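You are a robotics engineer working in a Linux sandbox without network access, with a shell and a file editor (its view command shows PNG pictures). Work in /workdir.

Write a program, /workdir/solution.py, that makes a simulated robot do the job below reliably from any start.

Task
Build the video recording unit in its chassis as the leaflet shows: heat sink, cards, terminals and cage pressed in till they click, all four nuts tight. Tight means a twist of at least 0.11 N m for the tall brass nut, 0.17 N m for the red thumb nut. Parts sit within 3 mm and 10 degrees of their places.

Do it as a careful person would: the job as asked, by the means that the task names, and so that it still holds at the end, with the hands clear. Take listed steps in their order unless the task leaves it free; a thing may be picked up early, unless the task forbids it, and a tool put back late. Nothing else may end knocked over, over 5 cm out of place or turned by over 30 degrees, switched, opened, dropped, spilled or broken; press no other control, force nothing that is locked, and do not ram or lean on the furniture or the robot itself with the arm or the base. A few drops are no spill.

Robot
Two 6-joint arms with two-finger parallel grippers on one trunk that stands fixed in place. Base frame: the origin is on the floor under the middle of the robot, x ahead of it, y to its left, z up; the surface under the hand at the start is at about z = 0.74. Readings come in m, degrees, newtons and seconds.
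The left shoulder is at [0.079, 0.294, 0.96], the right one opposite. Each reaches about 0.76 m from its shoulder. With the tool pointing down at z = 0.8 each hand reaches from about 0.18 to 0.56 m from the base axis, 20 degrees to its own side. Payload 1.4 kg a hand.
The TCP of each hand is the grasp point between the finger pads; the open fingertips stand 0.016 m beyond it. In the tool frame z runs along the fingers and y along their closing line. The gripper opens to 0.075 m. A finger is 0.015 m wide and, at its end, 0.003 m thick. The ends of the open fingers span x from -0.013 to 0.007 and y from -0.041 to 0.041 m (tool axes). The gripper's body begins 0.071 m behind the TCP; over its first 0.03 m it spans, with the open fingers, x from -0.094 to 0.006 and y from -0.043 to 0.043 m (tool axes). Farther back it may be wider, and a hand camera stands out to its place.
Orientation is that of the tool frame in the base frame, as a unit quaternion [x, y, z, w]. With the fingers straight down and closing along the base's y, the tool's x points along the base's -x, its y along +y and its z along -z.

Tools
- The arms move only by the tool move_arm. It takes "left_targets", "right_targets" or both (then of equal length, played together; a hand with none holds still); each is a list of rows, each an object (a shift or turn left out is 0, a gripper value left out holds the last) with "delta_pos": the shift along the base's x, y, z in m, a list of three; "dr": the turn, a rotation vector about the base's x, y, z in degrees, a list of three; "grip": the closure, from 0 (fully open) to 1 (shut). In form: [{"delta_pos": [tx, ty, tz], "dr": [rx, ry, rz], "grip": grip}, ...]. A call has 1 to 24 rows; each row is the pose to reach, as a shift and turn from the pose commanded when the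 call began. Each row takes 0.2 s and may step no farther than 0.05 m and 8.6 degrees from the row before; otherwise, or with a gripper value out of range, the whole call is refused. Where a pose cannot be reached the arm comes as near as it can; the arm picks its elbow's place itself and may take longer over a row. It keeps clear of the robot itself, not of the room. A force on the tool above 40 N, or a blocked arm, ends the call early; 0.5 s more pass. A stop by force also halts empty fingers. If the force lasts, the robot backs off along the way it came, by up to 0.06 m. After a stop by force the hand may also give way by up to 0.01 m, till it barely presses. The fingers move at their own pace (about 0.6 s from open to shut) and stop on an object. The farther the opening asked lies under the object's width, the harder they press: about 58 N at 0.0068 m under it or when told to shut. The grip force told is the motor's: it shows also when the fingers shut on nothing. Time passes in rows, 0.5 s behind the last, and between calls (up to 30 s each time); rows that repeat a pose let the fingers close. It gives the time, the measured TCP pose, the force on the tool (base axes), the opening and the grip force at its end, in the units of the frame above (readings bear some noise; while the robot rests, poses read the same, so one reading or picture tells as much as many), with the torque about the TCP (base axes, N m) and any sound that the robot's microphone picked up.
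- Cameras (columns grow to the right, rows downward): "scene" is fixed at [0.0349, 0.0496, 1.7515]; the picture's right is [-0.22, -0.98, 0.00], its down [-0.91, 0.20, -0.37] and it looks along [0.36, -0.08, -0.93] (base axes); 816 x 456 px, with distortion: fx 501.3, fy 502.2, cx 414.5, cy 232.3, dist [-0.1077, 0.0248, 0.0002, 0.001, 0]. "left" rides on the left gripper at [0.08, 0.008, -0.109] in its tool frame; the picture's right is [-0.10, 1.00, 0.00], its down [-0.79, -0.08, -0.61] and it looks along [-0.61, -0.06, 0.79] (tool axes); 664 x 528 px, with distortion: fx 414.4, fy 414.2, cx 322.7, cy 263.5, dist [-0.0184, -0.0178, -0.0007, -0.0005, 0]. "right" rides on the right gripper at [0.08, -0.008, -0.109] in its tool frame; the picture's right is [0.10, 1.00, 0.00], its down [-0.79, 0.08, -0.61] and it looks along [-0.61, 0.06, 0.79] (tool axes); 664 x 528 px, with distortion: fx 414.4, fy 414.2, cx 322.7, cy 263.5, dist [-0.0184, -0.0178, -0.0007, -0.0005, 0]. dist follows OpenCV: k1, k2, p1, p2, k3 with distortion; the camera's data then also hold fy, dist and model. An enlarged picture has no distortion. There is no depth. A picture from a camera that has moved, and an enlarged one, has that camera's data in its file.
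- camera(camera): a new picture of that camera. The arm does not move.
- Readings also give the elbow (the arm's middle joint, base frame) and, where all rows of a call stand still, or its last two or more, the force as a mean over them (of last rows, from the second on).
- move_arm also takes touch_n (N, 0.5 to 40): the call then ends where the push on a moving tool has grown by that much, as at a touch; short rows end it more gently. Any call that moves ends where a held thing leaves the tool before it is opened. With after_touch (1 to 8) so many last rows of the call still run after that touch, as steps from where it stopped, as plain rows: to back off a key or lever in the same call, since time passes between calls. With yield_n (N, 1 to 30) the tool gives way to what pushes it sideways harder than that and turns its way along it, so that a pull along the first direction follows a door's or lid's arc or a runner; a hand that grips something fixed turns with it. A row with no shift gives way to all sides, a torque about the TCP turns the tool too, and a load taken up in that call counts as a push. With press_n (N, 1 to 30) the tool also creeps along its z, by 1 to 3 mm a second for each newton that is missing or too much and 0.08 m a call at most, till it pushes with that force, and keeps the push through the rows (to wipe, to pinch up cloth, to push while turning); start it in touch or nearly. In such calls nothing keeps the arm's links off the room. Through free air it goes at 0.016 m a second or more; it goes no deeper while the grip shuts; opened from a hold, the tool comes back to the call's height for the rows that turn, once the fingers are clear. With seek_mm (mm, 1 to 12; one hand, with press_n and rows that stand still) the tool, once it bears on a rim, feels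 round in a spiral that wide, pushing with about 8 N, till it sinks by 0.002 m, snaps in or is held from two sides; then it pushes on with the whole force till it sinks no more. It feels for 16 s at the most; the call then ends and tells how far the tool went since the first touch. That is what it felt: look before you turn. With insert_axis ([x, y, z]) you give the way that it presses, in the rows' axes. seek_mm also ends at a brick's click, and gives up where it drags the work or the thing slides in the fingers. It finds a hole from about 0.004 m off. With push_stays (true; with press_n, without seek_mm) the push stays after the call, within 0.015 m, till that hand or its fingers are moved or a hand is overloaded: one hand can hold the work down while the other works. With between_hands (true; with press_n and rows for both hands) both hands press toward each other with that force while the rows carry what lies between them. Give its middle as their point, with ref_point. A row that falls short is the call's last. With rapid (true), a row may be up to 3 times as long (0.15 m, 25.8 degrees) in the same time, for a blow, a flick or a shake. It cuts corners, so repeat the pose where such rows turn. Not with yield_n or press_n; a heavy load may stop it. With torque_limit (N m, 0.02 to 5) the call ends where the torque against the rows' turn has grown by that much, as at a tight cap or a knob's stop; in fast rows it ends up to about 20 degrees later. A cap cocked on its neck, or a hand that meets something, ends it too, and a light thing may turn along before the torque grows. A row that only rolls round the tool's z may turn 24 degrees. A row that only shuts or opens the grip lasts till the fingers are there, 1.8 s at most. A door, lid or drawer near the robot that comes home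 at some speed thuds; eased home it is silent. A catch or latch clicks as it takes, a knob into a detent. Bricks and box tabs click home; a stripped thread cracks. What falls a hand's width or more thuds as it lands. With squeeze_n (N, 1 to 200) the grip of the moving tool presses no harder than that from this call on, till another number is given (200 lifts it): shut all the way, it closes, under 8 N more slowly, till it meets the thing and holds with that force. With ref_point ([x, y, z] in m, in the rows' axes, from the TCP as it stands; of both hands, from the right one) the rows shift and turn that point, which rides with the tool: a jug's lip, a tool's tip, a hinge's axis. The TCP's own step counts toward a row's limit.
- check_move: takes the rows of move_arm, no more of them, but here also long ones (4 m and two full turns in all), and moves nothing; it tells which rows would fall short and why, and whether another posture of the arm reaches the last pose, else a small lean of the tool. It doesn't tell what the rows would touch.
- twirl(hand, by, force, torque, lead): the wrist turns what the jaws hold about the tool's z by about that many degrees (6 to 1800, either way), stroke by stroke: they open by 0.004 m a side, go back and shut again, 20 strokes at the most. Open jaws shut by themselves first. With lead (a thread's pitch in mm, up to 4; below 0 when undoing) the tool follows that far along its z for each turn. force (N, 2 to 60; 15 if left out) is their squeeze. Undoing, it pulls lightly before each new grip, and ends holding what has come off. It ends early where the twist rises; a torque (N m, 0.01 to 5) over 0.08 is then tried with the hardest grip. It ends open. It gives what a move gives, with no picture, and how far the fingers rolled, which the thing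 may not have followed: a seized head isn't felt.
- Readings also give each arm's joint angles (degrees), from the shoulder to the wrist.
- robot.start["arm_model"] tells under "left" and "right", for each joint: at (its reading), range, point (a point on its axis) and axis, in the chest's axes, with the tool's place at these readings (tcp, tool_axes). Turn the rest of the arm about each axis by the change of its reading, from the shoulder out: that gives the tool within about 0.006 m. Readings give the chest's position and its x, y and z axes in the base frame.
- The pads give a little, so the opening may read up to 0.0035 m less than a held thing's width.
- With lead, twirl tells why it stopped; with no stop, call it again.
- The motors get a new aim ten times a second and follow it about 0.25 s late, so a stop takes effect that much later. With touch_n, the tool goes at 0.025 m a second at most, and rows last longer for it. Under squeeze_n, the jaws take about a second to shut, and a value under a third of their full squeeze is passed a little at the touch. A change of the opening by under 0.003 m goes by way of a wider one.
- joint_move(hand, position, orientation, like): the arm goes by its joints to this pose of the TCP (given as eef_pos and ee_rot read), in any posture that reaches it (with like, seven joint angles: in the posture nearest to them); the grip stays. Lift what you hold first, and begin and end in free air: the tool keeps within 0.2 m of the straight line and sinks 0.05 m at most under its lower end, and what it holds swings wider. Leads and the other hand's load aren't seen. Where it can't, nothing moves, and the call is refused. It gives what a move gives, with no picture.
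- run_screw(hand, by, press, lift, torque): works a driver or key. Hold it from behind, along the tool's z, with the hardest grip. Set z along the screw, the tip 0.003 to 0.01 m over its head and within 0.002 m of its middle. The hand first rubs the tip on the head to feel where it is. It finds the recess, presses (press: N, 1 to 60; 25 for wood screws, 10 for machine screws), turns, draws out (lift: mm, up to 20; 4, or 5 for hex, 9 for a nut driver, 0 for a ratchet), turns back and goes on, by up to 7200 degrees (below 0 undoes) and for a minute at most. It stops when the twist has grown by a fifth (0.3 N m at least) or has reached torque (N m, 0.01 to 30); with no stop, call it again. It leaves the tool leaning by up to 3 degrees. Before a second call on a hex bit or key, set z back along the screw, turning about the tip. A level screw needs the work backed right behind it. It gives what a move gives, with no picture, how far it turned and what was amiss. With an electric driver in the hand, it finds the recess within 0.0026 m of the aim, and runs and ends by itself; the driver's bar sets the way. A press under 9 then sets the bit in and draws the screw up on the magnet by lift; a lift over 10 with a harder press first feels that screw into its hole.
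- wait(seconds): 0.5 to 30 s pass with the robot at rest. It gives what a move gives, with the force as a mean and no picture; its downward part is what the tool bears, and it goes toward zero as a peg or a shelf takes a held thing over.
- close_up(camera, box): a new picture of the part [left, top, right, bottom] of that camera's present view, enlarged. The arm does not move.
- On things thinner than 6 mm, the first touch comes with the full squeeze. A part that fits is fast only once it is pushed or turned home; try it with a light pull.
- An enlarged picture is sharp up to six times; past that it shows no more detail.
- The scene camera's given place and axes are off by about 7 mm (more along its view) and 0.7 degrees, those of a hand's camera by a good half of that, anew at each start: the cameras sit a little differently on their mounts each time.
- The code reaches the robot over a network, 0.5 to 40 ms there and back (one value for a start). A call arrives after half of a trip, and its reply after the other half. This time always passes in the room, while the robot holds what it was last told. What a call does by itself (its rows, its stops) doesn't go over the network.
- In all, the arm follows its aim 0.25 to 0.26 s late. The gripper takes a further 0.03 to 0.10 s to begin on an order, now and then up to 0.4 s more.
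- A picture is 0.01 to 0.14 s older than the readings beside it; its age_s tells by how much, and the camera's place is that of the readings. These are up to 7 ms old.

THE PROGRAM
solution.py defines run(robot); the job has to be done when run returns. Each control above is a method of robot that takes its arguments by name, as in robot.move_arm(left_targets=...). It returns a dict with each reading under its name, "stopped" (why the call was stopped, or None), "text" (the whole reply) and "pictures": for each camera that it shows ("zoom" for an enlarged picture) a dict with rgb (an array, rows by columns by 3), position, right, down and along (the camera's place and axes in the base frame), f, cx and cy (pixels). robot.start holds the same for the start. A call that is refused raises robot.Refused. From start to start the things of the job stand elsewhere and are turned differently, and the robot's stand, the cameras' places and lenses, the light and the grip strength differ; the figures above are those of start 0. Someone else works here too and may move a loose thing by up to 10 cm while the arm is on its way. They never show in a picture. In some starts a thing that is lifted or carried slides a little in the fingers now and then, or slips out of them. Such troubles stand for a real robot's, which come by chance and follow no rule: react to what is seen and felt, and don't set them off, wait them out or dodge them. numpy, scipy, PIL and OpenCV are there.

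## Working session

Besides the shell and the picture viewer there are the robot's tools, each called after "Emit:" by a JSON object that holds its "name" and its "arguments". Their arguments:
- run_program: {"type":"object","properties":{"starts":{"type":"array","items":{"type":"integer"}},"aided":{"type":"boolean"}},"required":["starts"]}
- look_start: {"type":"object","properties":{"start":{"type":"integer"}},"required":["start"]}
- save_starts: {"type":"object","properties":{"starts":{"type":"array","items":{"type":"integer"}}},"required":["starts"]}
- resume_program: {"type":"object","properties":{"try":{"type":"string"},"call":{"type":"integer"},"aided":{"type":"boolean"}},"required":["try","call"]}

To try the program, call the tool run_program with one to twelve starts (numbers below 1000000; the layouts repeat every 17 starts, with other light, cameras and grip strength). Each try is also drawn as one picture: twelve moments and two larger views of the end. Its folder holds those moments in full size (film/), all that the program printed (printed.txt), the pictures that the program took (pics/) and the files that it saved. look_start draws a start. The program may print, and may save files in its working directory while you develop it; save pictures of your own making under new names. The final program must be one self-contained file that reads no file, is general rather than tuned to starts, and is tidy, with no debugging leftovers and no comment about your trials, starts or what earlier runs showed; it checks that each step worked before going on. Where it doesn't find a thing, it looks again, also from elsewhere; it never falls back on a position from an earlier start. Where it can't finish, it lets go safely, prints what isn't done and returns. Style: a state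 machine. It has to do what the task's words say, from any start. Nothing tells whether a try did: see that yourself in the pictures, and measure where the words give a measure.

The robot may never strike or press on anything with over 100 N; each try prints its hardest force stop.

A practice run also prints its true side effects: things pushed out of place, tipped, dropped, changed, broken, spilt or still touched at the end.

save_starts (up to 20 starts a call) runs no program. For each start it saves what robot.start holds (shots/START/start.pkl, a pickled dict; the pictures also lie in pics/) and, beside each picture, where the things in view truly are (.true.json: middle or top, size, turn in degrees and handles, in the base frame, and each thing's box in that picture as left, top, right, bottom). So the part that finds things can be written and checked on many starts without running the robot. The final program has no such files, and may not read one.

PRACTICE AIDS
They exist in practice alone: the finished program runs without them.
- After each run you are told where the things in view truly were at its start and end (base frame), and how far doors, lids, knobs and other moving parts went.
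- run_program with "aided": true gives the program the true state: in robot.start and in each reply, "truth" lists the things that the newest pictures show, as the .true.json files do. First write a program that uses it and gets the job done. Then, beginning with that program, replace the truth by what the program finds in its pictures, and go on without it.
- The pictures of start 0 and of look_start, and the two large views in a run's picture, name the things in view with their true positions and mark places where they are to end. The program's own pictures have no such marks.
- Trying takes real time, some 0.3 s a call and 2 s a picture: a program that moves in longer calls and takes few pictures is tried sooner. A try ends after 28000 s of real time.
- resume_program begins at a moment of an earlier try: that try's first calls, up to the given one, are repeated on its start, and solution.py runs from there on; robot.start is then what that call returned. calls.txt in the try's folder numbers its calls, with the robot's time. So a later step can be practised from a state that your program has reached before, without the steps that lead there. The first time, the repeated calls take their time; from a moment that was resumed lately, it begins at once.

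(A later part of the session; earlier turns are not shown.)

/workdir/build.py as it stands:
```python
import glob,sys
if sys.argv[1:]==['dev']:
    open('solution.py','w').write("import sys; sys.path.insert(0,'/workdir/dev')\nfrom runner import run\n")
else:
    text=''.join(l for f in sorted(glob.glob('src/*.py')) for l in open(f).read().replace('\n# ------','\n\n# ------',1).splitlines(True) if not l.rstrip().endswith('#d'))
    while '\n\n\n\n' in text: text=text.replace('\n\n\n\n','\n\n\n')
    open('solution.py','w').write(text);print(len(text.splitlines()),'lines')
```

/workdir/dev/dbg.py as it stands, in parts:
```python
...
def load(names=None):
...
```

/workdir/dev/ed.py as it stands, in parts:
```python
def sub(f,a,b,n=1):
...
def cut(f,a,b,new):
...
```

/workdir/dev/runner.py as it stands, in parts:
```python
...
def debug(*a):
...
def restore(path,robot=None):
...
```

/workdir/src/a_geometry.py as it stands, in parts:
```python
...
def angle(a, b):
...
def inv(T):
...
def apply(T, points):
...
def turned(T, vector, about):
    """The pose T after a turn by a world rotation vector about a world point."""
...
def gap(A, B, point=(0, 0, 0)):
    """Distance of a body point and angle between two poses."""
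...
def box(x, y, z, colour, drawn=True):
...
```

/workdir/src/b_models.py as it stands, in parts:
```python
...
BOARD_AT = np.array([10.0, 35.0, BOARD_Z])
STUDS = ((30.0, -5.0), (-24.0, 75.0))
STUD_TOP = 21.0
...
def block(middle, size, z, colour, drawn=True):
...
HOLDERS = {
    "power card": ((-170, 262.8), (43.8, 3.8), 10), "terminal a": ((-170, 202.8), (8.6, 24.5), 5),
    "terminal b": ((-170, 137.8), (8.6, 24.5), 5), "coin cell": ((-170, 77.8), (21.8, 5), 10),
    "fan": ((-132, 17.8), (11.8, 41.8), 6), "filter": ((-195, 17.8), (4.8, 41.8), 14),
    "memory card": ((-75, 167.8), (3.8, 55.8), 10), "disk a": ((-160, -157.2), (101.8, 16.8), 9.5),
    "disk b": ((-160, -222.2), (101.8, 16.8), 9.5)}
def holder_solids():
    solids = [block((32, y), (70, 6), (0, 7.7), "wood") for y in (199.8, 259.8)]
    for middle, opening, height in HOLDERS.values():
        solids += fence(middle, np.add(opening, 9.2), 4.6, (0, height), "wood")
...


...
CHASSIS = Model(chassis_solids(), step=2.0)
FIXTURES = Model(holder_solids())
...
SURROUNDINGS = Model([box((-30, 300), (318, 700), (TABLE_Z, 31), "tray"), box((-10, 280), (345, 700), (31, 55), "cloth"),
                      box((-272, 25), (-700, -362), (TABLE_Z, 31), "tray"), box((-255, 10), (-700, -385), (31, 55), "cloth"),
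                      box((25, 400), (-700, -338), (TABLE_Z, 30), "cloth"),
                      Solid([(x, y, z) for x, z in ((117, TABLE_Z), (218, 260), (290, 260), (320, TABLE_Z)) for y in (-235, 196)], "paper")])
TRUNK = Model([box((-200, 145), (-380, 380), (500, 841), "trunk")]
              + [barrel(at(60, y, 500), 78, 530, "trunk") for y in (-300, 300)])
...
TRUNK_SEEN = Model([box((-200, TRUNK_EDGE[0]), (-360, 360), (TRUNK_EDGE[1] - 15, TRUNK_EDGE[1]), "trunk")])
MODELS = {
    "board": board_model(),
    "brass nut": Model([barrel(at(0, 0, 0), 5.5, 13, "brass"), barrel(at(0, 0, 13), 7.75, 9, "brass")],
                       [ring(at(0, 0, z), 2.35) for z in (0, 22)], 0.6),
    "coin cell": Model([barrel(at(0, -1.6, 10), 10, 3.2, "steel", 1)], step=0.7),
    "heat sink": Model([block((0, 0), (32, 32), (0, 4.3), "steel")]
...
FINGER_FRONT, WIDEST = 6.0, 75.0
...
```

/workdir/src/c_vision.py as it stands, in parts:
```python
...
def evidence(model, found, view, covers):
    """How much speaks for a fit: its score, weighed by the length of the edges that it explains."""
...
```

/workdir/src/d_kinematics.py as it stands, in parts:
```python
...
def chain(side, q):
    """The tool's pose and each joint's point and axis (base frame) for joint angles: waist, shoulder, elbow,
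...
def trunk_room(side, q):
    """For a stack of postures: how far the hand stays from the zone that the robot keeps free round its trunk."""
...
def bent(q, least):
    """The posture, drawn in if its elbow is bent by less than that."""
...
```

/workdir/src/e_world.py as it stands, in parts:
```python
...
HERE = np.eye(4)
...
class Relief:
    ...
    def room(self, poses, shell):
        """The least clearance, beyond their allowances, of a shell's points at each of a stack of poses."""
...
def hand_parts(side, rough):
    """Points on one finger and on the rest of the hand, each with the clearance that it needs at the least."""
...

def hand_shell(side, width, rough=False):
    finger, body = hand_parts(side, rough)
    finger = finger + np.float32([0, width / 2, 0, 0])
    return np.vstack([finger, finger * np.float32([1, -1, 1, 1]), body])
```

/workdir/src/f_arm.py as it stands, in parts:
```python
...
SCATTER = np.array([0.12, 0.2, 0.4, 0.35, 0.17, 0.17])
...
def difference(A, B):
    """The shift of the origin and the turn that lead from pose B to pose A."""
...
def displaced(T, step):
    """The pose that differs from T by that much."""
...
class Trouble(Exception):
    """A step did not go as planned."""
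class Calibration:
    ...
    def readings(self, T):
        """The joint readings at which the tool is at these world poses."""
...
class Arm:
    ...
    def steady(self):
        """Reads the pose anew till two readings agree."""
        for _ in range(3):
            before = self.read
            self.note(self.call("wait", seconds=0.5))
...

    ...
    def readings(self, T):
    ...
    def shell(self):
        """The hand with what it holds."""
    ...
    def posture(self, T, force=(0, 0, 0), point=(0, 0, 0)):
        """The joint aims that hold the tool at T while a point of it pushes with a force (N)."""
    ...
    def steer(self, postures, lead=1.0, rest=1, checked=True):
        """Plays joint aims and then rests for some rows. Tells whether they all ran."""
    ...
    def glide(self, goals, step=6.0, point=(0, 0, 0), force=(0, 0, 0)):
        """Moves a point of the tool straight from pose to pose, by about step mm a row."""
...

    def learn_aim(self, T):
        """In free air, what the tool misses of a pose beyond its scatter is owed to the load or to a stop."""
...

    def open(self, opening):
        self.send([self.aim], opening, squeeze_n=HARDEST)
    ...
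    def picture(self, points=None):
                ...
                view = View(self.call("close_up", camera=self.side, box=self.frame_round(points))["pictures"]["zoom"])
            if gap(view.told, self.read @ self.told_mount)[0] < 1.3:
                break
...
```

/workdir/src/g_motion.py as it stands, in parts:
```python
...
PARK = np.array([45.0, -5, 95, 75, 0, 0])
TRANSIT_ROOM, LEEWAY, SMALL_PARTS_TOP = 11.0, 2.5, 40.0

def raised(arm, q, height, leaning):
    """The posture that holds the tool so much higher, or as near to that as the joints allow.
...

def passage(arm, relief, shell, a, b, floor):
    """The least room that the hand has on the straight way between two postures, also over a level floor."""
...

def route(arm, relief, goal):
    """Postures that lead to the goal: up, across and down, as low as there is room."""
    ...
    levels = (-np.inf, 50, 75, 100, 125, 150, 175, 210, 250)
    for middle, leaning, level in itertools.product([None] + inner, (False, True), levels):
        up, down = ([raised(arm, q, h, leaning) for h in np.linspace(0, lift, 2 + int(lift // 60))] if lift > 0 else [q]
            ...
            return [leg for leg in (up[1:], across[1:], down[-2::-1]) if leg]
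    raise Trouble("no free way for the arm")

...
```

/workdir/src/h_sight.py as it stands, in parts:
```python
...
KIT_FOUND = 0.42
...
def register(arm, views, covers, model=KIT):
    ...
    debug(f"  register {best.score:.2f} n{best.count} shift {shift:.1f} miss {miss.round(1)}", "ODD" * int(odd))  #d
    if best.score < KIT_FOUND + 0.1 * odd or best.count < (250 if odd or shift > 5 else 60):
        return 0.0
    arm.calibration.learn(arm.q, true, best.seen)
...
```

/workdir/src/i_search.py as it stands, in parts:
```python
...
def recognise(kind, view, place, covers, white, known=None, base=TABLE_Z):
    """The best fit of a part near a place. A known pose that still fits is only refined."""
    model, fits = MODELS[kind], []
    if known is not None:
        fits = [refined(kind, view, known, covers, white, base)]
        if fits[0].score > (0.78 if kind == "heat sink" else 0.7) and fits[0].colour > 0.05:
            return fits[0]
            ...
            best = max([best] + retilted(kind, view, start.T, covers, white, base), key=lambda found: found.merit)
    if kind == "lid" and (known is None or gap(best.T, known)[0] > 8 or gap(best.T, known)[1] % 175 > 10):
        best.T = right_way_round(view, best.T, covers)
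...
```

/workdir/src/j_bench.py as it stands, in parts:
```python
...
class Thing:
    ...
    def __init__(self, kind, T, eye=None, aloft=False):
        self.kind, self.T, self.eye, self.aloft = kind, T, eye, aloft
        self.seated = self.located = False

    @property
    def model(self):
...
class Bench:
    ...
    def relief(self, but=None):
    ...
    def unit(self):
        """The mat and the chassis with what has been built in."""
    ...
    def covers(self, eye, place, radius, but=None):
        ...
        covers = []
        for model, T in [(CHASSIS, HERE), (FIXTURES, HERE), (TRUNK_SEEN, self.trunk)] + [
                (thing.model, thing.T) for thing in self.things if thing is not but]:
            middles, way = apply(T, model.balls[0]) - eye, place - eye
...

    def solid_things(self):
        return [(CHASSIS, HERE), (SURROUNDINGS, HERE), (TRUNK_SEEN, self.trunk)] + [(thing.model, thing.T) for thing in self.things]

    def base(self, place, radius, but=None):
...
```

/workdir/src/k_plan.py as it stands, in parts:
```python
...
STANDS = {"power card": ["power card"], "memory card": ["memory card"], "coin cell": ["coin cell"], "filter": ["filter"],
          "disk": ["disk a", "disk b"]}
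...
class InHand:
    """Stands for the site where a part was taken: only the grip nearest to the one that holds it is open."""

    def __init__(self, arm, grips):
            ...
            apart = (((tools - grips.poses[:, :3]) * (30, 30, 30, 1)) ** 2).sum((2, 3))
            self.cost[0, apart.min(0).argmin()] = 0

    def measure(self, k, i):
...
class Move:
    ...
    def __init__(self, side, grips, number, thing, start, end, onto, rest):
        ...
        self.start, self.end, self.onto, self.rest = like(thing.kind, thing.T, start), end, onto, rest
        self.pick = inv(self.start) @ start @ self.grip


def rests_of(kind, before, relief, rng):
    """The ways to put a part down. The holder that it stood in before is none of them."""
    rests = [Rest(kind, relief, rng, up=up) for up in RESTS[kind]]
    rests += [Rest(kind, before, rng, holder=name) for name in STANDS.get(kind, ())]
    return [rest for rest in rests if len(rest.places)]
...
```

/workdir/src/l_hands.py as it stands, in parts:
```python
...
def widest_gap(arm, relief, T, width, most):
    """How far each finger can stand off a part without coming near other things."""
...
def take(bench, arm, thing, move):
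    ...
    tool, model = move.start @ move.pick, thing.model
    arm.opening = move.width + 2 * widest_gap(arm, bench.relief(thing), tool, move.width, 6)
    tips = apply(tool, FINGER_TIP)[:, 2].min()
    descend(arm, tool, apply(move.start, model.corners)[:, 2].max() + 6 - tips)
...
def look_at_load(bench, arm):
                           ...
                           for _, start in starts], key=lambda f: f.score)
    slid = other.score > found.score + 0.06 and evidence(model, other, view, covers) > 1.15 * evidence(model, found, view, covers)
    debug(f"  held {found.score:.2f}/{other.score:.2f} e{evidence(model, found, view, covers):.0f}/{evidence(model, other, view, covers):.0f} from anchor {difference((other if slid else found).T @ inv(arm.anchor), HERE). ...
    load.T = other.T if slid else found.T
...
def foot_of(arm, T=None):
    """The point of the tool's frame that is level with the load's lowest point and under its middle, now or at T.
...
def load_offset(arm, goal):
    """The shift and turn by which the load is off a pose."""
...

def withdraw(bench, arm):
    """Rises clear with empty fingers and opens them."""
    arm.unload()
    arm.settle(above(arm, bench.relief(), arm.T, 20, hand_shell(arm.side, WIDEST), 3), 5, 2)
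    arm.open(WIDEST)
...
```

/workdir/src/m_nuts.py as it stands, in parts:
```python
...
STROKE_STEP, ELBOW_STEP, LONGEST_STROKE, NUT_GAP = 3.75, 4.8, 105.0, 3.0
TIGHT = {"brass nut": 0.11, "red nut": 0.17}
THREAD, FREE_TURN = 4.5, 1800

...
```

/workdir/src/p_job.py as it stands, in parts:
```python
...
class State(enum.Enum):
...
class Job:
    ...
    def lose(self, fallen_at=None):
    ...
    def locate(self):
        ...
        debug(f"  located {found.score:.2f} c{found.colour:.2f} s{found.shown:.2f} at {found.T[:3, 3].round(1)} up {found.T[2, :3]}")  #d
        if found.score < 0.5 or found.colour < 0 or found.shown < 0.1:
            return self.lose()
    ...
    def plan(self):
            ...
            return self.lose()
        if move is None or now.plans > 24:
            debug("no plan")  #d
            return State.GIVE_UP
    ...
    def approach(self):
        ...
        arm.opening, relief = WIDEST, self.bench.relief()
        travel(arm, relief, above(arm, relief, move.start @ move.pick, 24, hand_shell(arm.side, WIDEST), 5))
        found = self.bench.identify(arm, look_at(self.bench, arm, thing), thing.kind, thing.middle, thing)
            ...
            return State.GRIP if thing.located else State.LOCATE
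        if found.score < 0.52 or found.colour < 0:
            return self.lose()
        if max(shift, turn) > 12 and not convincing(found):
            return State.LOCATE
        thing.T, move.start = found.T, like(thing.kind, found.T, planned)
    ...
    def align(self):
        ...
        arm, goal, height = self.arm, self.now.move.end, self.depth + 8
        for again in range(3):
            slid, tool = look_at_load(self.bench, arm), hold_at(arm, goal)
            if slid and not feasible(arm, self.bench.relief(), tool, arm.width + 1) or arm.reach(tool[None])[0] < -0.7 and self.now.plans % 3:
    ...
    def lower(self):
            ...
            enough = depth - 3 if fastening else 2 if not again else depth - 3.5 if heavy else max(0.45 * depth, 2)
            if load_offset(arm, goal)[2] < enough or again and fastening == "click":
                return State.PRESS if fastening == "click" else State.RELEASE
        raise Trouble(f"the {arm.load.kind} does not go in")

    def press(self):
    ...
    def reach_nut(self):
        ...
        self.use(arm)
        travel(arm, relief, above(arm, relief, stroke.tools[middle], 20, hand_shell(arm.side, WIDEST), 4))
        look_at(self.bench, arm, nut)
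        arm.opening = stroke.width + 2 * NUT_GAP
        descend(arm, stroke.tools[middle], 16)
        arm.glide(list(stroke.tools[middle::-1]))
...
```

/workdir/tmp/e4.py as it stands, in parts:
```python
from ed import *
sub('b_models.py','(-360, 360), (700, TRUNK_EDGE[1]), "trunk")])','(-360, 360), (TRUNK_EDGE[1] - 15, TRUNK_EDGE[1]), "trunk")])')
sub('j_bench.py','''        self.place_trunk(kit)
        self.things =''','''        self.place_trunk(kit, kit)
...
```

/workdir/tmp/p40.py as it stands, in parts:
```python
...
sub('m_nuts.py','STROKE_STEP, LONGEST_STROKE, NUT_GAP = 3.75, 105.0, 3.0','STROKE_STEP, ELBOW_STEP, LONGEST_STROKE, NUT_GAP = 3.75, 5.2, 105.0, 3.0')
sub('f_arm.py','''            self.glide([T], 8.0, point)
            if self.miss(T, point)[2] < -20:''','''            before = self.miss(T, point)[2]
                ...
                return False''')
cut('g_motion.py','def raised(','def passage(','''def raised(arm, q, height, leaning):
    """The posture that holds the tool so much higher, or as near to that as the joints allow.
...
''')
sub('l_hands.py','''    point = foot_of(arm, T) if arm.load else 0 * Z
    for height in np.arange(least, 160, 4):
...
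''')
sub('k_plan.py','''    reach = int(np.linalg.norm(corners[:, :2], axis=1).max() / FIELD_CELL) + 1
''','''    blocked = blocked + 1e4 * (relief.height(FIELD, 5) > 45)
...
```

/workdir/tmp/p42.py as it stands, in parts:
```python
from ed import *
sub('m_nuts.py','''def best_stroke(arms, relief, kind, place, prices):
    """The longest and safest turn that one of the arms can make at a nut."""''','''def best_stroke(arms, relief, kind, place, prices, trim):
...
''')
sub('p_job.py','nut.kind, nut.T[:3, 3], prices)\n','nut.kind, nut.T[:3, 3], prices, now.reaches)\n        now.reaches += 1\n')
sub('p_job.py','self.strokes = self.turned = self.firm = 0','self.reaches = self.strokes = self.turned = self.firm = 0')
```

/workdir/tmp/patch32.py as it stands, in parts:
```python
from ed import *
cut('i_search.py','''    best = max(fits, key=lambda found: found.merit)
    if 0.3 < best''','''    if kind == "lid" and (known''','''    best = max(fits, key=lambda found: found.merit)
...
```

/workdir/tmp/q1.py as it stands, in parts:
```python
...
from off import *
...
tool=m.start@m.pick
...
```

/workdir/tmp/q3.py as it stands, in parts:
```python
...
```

```bash
cd /workdir && PYTHONPATH=dev python - <<'E'
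from ed import *
# 1 swept shell
cut('e_world.py','def hand_shell(side, width, rough=False):',None,'''def hand_shell(side, width, rough=False):
    """Points on the hand, with its fingers at one opening or at each of several."""
    finger, body = hand_parts(side, rough)
    finger = np.vstack([finger + np.float32([0, each / 2, 0, 0]) for each in np.atleast_1d(width)])
    return np.vstack([finger, finger * np.float32([1, -1, 1, 1]), body])


def swept_shell(side, width):
    """The hand with its fingers anywhere between an opening and the widest one."""
    return hand_shell(side, np.linspace(width, WIDEST, 2 + int(max(WIDEST - width, 0) // 12)))
''')
sub('l_hands.py','arm.T, 20, hand_shell(arm.side, WIDEST), 3)','arm.T, 20, swept_shell(arm.side, arm.width), 3)')
sub('p_job.py','move.start @ move.pick, 24, hand_shell(arm.side, WIDEST), 5)','move.start @ move.pick, 24, swept_shell(arm.side, move.width), 5)')
sub('p_job.py','stroke.tools[middle], 20, hand_shell(arm.side, WIDEST), 4)','stroke.tools[middle], 20, swept_shell(arm.side, stroke.width), 4)')
sub('p_job.py','        arm.opening = stroke.width + 2 * NUT_GAP\n','        arm.open(stroke.width + 2 * NUT_GAP)\n')
sub('l_hands.py','    arm.opening = move.width + 2 * widest_gap(arm, bench.relief(thing), tool, move.width, 6)\n','    arm.open(move.width + 2 * widest_gap(arm, bench.relief(thing), tool, move.width, 6))\n')
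# 2 settle
cut('f_arm.py','    def learn_aim(self, T):','    def open(self, opening):','''    def shift_aim(self, miss):
        self.aim, self.sag = displaced(self.aim, miss), self.sag + miss * (self.load is not None)

    def learn_aim(self, T):
        """In free air, what the tool misses of a pose beyond its scatter is owed to the load or to a stop."""
        q = bent(self.readings(T), STRAIGHTEST)
        share = 0.95 - 0.85 * np.exp(-np.sum(((q - self.q) / SCATTER) ** 2) / 40)
        miss = share * difference(self.read, chain(self.side, q)[0])
        self.shift_aim(miss)
        return miss

    def unload(self):
        self.shift_aim(-self.sag)
        self.load = None

    def settle(self, T, within=(1.5, 1.5, 2.5), tries=3, point=(0, 0, 0)):
        """Glides to a pose in free air, again till it is there."""
        learnt = np.zeros(6)
        for again in range(tries):
            before = self.miss(T, point)
            self.glide([T], 8.0, point)
            miss = self.miss(T, point)
            held_back = again and np.hypot(*miss[:2]) > max(9, 0.7 * np.hypot(*before[:2]), miss[2])
            if held_back or max(before[2], miss[2]) < -20:
                self.shift_aim(-learnt)
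                raise Trouble("something is in the hand's way")
            learnt += self.learn_aim(T)
            debug(f"   settle {miss.round(1)} {gap(T, self.T)[1]:.1f}")  #d
            if (np.abs(miss) < within).all() and gap(T, self.T)[1] < 1.0:
                break

''')
sub('f_arm.py','''        for _ in range(3):
            if points is None:''','''        for again in range(3):
            if points is None:''')
sub('f_arm.py','self.read @ self.told_mount)[0] < 1.3:','self.read @ self.told_mount)[0] < 1.3 + again:')
# 3 tug
sub('l_hands.py','def withdraw(bench, arm):','''def play_of(arm):
    """How far the load's foot moves when it is tugged to either side."""
    T, foot, places = arm.T, foot_of(arm), []
    for pull in (3, -3, 0):
        arm.steer([arm.posture(T, pull * unit(T[:3, 1] * (1, 1, 0)) - Z, foot)], 0, checked=False)
        places.append(apply(arm.T, foot))
    debug(f"   tug {[(p - apply(T, foot)).round(1) for p in places]} play {np.linalg.norm(places[0] - places[1]):.1f}")  #d
    return np.linalg.norm(places[0] - places[1])


def withdraw(bench, arm):''')
sub('p_job.py','''            if load_offset(arm, goal)[2] < enough or again and fastening == "click":
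''','''            if load_offset(arm, goal)[2] < enough or again and fastening == "click":
                if fastening == "thread" and play_of(arm) > NUT_PLAY:
                    break
''')
sub('m_nuts.py','THREAD, FREE_TURN = 4.5, 1800','THREAD, FREE_TURN, NUT_PLAY = 4.5, 1800, 10.0')
# 4 in hand
sub('k_plan.py','''            self.cost[0, apart.min(0).argmin()] = 0
''','''            self.cost[0, apart.argmin(1)[apart.min(1) < apart.min() + 4]] = 0
''')
sub('k_plan.py','only the grip nearest to the one that holds it is open.','only the grips nearest to the one that holds it are open.')
sub('k_plan.py','''        self.pick = inv(self.start) @ start @ self.grip
''','''        self.pick = inv(self.start) @ start @ self.grip

    def turn_back(self, load, origin):
        """Makes this a move that returns a held part to where it was taken."""
        holders = [name for name in STANDS.get(load.kind, ()) if np.linalg.norm(origin[:2, 3] - HOLDERS[name][0]) < 5]
        self.grip, self.end, self.rest, self.onto = inv(load.T), origin, origin, (holders + ["ground"])[0]
''')
sub('p_job.py','''        if move is None or now.plans > 24:
''','''        if move is None and held and now.plans < 12:
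            debug("no plan, so it goes back")  #d
            now.move.turn_back(self.arm.load, now.origin)
            return State.CARRY
        if move is None or now.plans > 24:
''')
# 5 slid
sub('l_hands.py','''    slid = other.score > found.score + 0.06 and evidence(model, other, view, covers) > 1.15 * evidence(model, found, view, covers)
''','''    here, there = (apply(each.T, model.middle) for each in (found, other))
    odds = 1.5 if abs(angle(there - here + 1e-9, here - view.T[:3, 3]) - 90) > 63 and gap(found.T, other.T)[1] < 8 else 1.15
    slid = other.score > found.score + 0.06 and evidence(model, other, view, covers) > odds * evidence(model, found, view, covers)
''')
# 6 covers, doubts
sub('j_bench.py','''        for model, T in [(CHASSIS, HERE), (FIXTURES, HERE), (TRUNK_SEEN, self.trunk)] + [
                (thing.model, thing.T) for thing in self.things if thing is not but]:''','''        for model, T in [(FIXTURES, HERE), *self.solid_things(but)]:''')
sub('j_bench.py','''    def solid_things(self):
        return [(CHASSIS, HERE), (SURROUNDINGS, HERE), (TRUNK_SEEN, self.trunk)] + [(thing.model, thing.T) for thing in self.things]
''','''    def solid_things(self, but=None):
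        return [(CHASSIS, HERE), (SURROUNDINGS, HERE), (TRUNK_SEEN, self.trunk)] + [
            (thing.model, thing.T) for thing in self.things if thing is not but]
''')
sub('j_bench.py','''        self.seated = self.located = False
''','''        self.seated, self.located, self.doubts = False, False, 0
''')
sub('p_job.py','''        if found.score < 0.52 or found.colour < 0:
            return self.lose()
''','''        if found.score < 0.52 or found.colour < 0:
            thing.doubts += 1
            return self.lose() if thing.doubts > 2 else State.GRIP if thing.doubts == 2 else State.LOCATE
''')
sub('p_job.py','if found.score < 0.5 or found.colour < 0 or found.shown < 0.1:','if found.score < 0.5 or found.colour < 0.4 * (thing.doubts > 0) or found.shown < 0.1:')
# 7 rails, disk
sub('b_models.py','''    solids = [block((32, y), (70, 6), (0, 7.7), "wood") for y in (199.8, 259.8)]
''','''    solids = [block(RAILS + (0, y, 0), (70, 6), (0, RAILS[2]), "wood") for y in (-30, 30)]
''')
sub('b_models.py','STUDS = ((30.0','RAILS = np.array([32.0, 229.8, 7.7])\nSTUDS = ((30.0')
sub('i_search.py','''    model, fits = MODELS[kind], []
''','''    model, fits = MODELS[kind], []
    if kind == "board" and np.linalg.norm((place - RAILS)[:2]) < 45:
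        base = RAILS[2]
''')
sub('i_search.py','''    if kind == "lid" and (known is None''','''    if kind == "disk" and best.T[2, 2] < -0.5:
        best.T = turned(best.T, 180 * best.T[:3, 0], apply(best.T, model.middle))
    if kind == "lid" and (known is None''')
# 8 trunk
sub('b_models.py','box((-200, 145), (-380, 380), (500, 841), "trunk")','box((-200, 152), (-380, 380), (500, 855), "trunk")')
cut('g_motion.py','def passage(','def route(','''def passage(arm, relief, shell, a, b, floor=-np.inf, berth=-np.inf):
    """The least room that the hand has on the straight way between two postures, also over a level floor.
    The way comes no nearer to the trunk than its ends do, or than the berth if one is given."""
    count = int(np.abs((b - a) * (1, 1, 0.7, 0.5, 0.4, 0.3)).sum() / 1.6) + 2
    trunk = trunk_room(arm.side, np.linspace(a, b, count))
    if trunk.min() < max(min(arm.wary + 2, trunk[0] - 0.5, trunk[-1] - 0.5), berth):
        return -np.inf
    poses = np.array([arm.local @ arm.calibration.tool(q) for q in np.linspace(a, b, count)])
    return min(relief.room(poses, shell).min(), (poses[:, 2, :3] @ shell[:, :3].T + poses[:, 2, 3:]).min() - floor)


''')
cut('g_motion.py','    for middle, leaning, level in itertools','    raise Trouble("no free way','''    berths = (TRUNK_BERTH, -np.inf)[int(np.abs(goal - arm.q).max() < 10):]
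    for berth, middle, leaning, level in itertools.product(berths, [None] + inner, (False, True), levels):
        up, down = ([raised(arm, q, h, leaning) for h in np.linspace(0, lift, 2 + int(lift // 60))] if lift > 0 else [q]
                    for q, lift in zip(ends, np.maximum(level - poses[:, 2, 3], 0)))
        across = [up[-1], down[-1]] if middle is None else [up[-1], middle, down[-1]]
        legs = [(across, TRANSIT_ROOM, (floor, berth)), (up, tight[0], ()), (down, tight[1], ())]
        if all(passage(arm, relief, shell, a, b, *more) >= least for leg, least, more in legs for a, b in zip(leg, leg[1:])):
            return [leg for leg in (up[1:], across[1:], down[-2::-1]) if leg]
''')
sub('g_motion.py','TRANSIT_ROOM, LEEWAY, SMALL_PARTS_TOP = 11.0, 2.5, 40.0','TRANSIT_ROOM, TRUNK_BERTH, LEEWAY, SMALL_PARTS_TOP = 11.0, 25.0, 2.5, 40.0')
# 9 register
sub('h_sight.py','''    if best.score < KIT_FOUND + 0.1 * odd or best.count < (250 if odd or shift > 5 else 60):
''','''    wild = arm.known and np.linalg.norm(miss[3:]) > 9
    if wild or best.score < KIT_FOUND + 0.1 * odd or best.count < (250 if odd or shift > 5 else 60):
''')
E
python dev/lint.py; python tmp/q5.py; python tmp/q1.py 2>&1 | tail -20; python tmp/q3.py 2>&1 | tail -12; grep -n "def angle" -A4 src/a_geometry.py; cat dev/off.py
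```

```text
errors [ -0.2   0.6  -0.3  -6.4   0.4   1.4   0.4   0.1   0.9 -46.8  91.4  -4.9   0.4   0.6  -0.3   0.3   0.2   0.   -0.1   0.1  -0. ] wary 0.0
pick [207. -58. 758.] eye [171. -76. 889.] above eye [171. -76. 913.] [False]
[[ 44.  11. 100.  81.  14. -96.]
 [ 44.  10.  98.  84.  14. -96.]
 [ 44.  26.  86.  92.  15.  37.]
 [ 44.  31.  91.  80.  15.  37.]
 [ 44.  39.  94.  70.  15.  38.]]
[48.1] 49.6 [-36.  46. -15.] [ 215. -113.  911.] [ 268. -100.  884.]
[49.1] 50.3 [-36.  46. -15.] [ 215. -113.  912.] [ 268. -100.  885.]
[49.8] 51.3 [-36.  46. -15.] [ 215. -113.  913.] [ 268. -100.  886.]
[49.8] 52.3 [-36.  46. -15.] [ 215. -113.  914.] [ 268. -100.  887.]
[49.8] 53.2 [-32.  45. -11.] [ 218. -115.  910.] [ 268. -100.  888.]
[49.8] 53.3 [-32.  45. -11.] [ 218. -115.  911.] [ 268. -100.  889.]
[49.8] 53.3 [-32.  45. -11.] [ 218. -115.  912.] [ 268. -100.  890.]
[49.9] 53.3 [-32.  45. -11.] [ 218. -115.  913.] [ 268. -100.  891.]
[49.9] 53.3 [-32.  45. -11.] [ 218. -115.  914.] [ 268. -100.  892.]
[49.9] 53.4 [-32.  45. -11.] [ 218. -115.  915.] [ 268. -100.  893.]
[49.9] 54.4 [-32.  45. -11.] [ 218. -115.  916.] [ 268. -100.  895.]
[50.1] 55.4 [-32.  45. -11.] [ 218. -115.  917.] [ 268. -100.  896.]

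[50.1] 55.4 [-32.  45. -11.] [ 218. -115.  917.] [ 268. -100.  896.]
[43.9] 49.6 [-25.  44.  -5.] [ 215. -112.  912.] [ 262. -105.  894.]
[45.3] 45.0 [-19.  43.   0.] [ 210. -109.  906.] [ 255. -109.  894.]
[49.] 41.9 [-5. 38. 16.] [ 207. -111.  889.] [ 248. -110.  894.]
[52.3] 34.3 [ 6. 38. 16.] [ 199. -114.  890.] [ 240. -110.  895.]
[54.1] 30.5 [-5. 38. 16.] [194. -93. 893.] [ 232. -107.  896.]
[54.9] 31.2 [-5. 38. 16.] [190. -81. 893.] [ 225. -103.  897.]
[54.6] 31.0 [-5. 38. 16.] [189. -69. 893.] [219. -97. 898.]
[45.2] 29.6 [-5. 38. 16.] [190. -56. 892.] [214. -89. 899.]
[43.3] 27.7 [-5. 38. 16.] [193. -44. 889.] [210. -80. 899.]
[41.7] 27.2 [ 6. 38. 16.] [188. -35. 889.] [208. -69. 898.]
[40.1] 29.6 [ 6. 38. 16.] [195. -22. 885.] [208. -59. 896.]

[40.1] 29.6 [ 6. 38. 16.] [195. -22. 885.] [208. -59. 896.]
[34.8] 29.9 [ 6. 38. 16.] [195. -21. 879.] [208. -59. 891.]
[29.5] 30.1 [ 6. 38. 16.] [195. -21. 874.] [209. -58. 886.]
[24.3] 30.2 [ 6. 38. 16.] [195. -21. 869.] [209. -58. 880.]
[22.8] 30.3 [ 6. 38. 16.] [195. -21. 863.] [209. -58. 875.]
[18.9] 30.3 [ 6. 38. 16.] [195. -21. 858.] [209. -58. 870.]
[13.7] 30.3 [ 6. 38. 16.] [195. -21. 853.] [209. -58. 865.]
[12.8] 30.2 [ 6. 38. 16.] [195. -21. 848.] [209. -58. 859.]
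[12.7] 30.0 [ 6. 38. 16.] [195. -21. 843.] [209. -58. 854.]
[12.5] 29.8 [ 6. 38. 16.] [195. -21. 837.] [208. -58. 849.]
[12.2] 29.5 [ 6. 38. 16.] [195. -21. 832.] [208. -58. 844.]
[11.9] 29.2 [ 6. 38. 16.] [194. -21. 827.] [208. -58. 839.]

[11.9] 29.2 [ 6. 38. 16.] [194. -21. 827.] [208. -58. 839.]
[12.2] 29.4 [ 6. 38. 16.] [194. -21. 822.] [208. -58. 834.]
[12.4] 29.6 [ 6. 38. 16.] [195. -21. 817.] [208. -58. 828.]
[12.5] 29.8 [ 6. 38. 16.] [195. -21. 811.] [208. -58. 823.]
[12.6] 29.8 [ 6. 38. 16.] [195. -20. 806.] [208. -58. 818.]
[12.7] 29.8 [ 6. 38. 16.] [195. -20. 801.] [208. -57. 813.]
[12.7] 29.8 [ 6. 38. 16.] [195. -20. 796.] [208. -57. 807.]
[12.6] 29.7 [ 6. 38. 16.] [195. -20. 790.] [208. -57. 802.]
[12.5] 29.5 [ 6. 38. 16.] [195. -20. 785.] [208. -58. 797.]
[12.3] 29.3 [ 6. 38. 16.] [194. -21. 780.] [208. -58. 792.]
[12.1] 29.1 [ 6. 38. 16.] [194. -21. 775.] [208. -58. 787.]
[11.8] 28.7 [ 6. 38. 16.] [194. -21. 770.] [207. -58. 781.]

stopped at [42. 30. 90. 91. 19. 33.] [190. -76. 871.]
9.710108422000701 [ 6.  37.5 16. ] [174.71 -39.17 861.03] [ 1.9 -0.7  2.7]
[[ -0.07  -1.    -0.04  26.28]
 [ -0.86   0.08  -0.51 -10.3 ]
 [  0.51  -0.    -0.86  38.62]
 [  0.     0.     0.     1.  ]] 16
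[ 26.28 -10.3   62.62]
75 [np.float64(-2.2), np.float64(5.1), np.float64(5.1), np.float64(5.1), np.float64(5.1), np.float64(5.2), np.float64(5.3), np.float64(5.4), np.float64(8.5), np.float64(12.0)]
65 [np.float64(-0.0), np.float64(0.4), np.float64(0.4), np.float64(0.4), np.float64(0.4), np.float64(0.4), np.float64(2.4), np.float64(2.5), np.float64(8.3), np.float64(12.0)]
55 [np.float64(-68.2), np.float64(-58.2), np.float64(-48.2), np.float64(-38.2), np.float64(-28.2), np.float64(-18.2), np.float64(-8.2), np.float64(1.5), np.float64(8.3), np.float64(12.0)]
45 [np.float64(-64.8), np.float64(-54.8), np.float64(-44.8), np.float64(-34.8), np.float64(-24.8), np.float64(-14.8), np.float64(-4.8), np.float64(2.5), np.float64(8.2), np.float64(12.0)]
35 [np.float64(2.2), np.float64(2.2), np.float64(2.2), np.float64(2.2), np.float64(2.2), np.float64(2.4), np.float64(3.3), np.float64(4.3), np.float64(8.2), np.float64(12.0)]
28 [np.float64(2.4), np.float64(3.3), np.float64(3.3), np.float64(3.3), np.float64(3.3), np.float64(3.4), np.float64(5.3), np.float64(5.4), np.float64(8.5), np.float64(12.0)]
22 [np.float64(2.3), np.float64(2.4), np.float64(5.2), np.float64(5.2), np.float64(5.2), np.float64(5.3), np.float64(8.1), np.float64(8.4), np.float64(12.0), np.float64(12.0)]
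 [  0.     0.     0.     1.  ]] 1.7382540102743125 24
[0. 0. 1.] 450 inf inf
[1. 0. 0.] 450 inf inf
[0. 1. 0.] 450 inf inf
6159 [[ -0.41   0.     0.91 -14.32]
 [  0.     1.     0.     0.  ]
 [ -0.91   0.    -0.41  21.66]
 [  0.     0.     0.     1.  ]] 1.3231247707103013 24
[0. 0. 1.] 450 inf inf
[1. 0. 0.] 450 inf inf
[0. 1. 0.] 450 inf inf
State.CARRY
40:def angle(a, b):
41-    return float(np.degrees(np.arccos(np.clip(unit(a) @ unit(b), -1, 1))))
42-
43-
44-def pose(p=(0, 0, 0), R=None):
import sys,time,json,os; sys.path.insert(0,'/workdir/dev')
import runner
from runner import *
globals().update({k:v for k,v in S.__dict__.items() if not k.startswith('_') and k!='run'})
S.debug=lambda *a:print(*a);S.snap=S.trace=lambda *a:None
from data import KIND,verdict
def truth(n):
    seen={}
    for c in ['scene','left','right']:
        for t in json.load(open(f'/workdir/shots/{n%17}/pics/000_{c}.true.json'))['things']: seen[(t['name'],tuple(t['centre']))]=t
    T=list(seen.values());K=np.array(next(t for t in T if t['name']=='dust filter')['centre'])*1000+(195,-17.85,0);K[2]=750
    return T,K
```

```bash
cd /workdir && grep -h "SLID" runs/029_*/debug.txt; cat > tmp/q9.py <<'E'
import sys;sys.path.insert(0,'/workdir/dev')
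from off import *
from builtins import print
np.set_printoptions(suppress=True,linewidth=200)
j=restore('/workdir/runs/029_start79/states/0643_plan.pkl')
print(j.plan(), j.now.move.onto, j.now.move.end[:3,3])
j=restore('/workdir/runs/029_start79/states/0643_plan.pkl')
j.now.move.turn_back(j.arm.load,j.now.origin);print(j.now.move.onto,j.depth)
E
python tmp/q9.py; cat dev/rt.py | head -40; cat dev/cfg.json
```

```text
 707 1161.9   held 0.73/0.83 e45/52 from anchor [-0.9 -0.4  0.8  0.2 -2.4 -0.1] SLID
 807 1272.1   held 0.67/0.80 e47/61 from anchor [ 1.1  0.   4.5 -0.1 -0.2  0.3] SLID
 920 1409.4   held 0.62/0.76 e57/85 from anchor [ 2.7  0.  -1.9  0.4 -0.3  0. ] SLID
1002 1560.7   held 0.85/0.93 e18/23 from anchor [-0.2 -0.1 -3.7  0.1  8.5 -0. ] SLID
1005 1562.4   held 0.83/0.91 e17/21 from anchor [-0.2  0.1  3.8 -0.1 -7.   0. ] SLID
1092 1648.6   held 0.64/0.72 e72/88 from anchor [-0.8 -0.   0.5 -0.3 -0.3  0.1] SLID
1172 1744.7   held 0.73/0.81 e46/55 from anchor [-2.7 -0.   6.3 -0.4 -1.7  0.8] SLID
1203 1778.2   held 0.67/0.77 e38/51 from anchor [-2.9 -0.1  6.  -0.4 -1.3  0.6] SLID
 277  531.4   held 0.77/0.86 e22/30 from anchor [  2.1  -0.    2.2  -0.  -11.    0. ] SLID
 804 1231.6   held 0.71/0.82 e45/58 from anchor [ 3.1 -0.1  0.6  0.  -1.2  0.2] SLID
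 457  854.7   held 0.61/0.76 e1/2 from anchor [ 0.8  0.  -0.2 -0.   0.9  0. ] SLID
 361  714.3   held 0.80/0.91 e4/7 from anchor [-0.5 -0.  -2.4  0.  -2.  -0. ] SLID
 382  742.3   held 0.54/0.87 e72/205 from anchor [ 1.9  0.   0.   0.7 -8.  -0.8] SLID
 741 1210.8   held 0.59/0.72 e44/61 from anchor [-0.5 -0.2  1.9 -0.  -0.2  0.5] SLID
 383  726.5   held 0.59/0.92 e103/238 from anchor [ 1.3  0.   0.1 -0.  -0.3  0.1] SLID
 643 1012.0   held 0.78/0.86 e54/64 from anchor [-1.5  0.   0.3  0.   9.6 -0.1] SLID
 673 1062.9   held 0.75/0.82 e19/23 from anchor [ 0.6  0.1 -5.8 -0.2 -1.6 -0.1] SLID
 363  719.9   held 0.83/0.93 e6/8 from anchor [-0.9  0.  -1.8 -0.  -1.7  0. ] SLID
 764 1239.7   held 0.69/0.80 e45/58 from anchor [-1.9  0.2  6.2 -0.2 -0.3  0.2] SLID
State.CARRY ground [-259.52  317.16   -5.08]
ground 0
"""Recognition regression on the survey leads of a run: rt.py RUN starts out"""
import sys,re;sys.path.insert(0,'/workdir/dev')
from pic import *
from data import KIND,verdict
def truth(n):
    seen={}
    for c in ['scene','left','right']:
        for t in json.load(open(f'/workdir/shots/{n%17}/pics/000_{c}.true.json'))['things']: seen[(t['name'],tuple(t['centre']))]=t
    T=list(seen.values());K=np.array(next(t for t in T if t['name']=='dust filter')['centre'])*1000+(195,-17.85,0);K[2]=750
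    return T,K
out=[]
for n in map(int,sys.argv[2].split(',')):
    run=f'{sys.argv[1]}_start{n}';T,K=truth(n);I=index(run)
    for l in open(f'/workdir/runs/{run}/debug.txt'):
        if '==' in l: break
        m=re.match(r'\s*(\d+).*lead (.*) at \[(.*)\]',l)
        if not m: continue
        c,kind,place=int(m[1]),m[2],np.array(m[3].split(),float)
        v,a,j=view_of(run,c);a.width=75;a.load=None
        b=S.Bench(S.inv(j.bench.trunk));cov=a.cover()+b.covers(v.T[:3,3],place,1.5*S.MODELS[kind].radius)
        t0=time.process_time();f=S.recognise(kind,v,place,cov,a.white)
        mine=[x for x in T if KIND.get(x['name'])==kind]
        e=min([verdict(S,kind,f.T,x,K) for x in mine],default=(999,0,0))
        near=min([np.linalg.norm((1000*np.array(x['centre'])-K-place)[:2]) for x in mine],default=999)<S.MODELS[kind].radius
        out.append(dict(n=n,c=c,kind=kind,score=f.score,colour=f.colour,shown=f.shown,conv=S.convincing(f),e=e,near=near,t=time.process_time()-t0))
pickle.dump(out,open(sys.argv[3],'wb'))
{"keep":0,"until":"t>3300"}
```

```bash
cd /workdir && python build.py dev && cat solution.py
```

```text
import sys; sys.path.insert(0,'/workdir/dev')
from runner import run
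```

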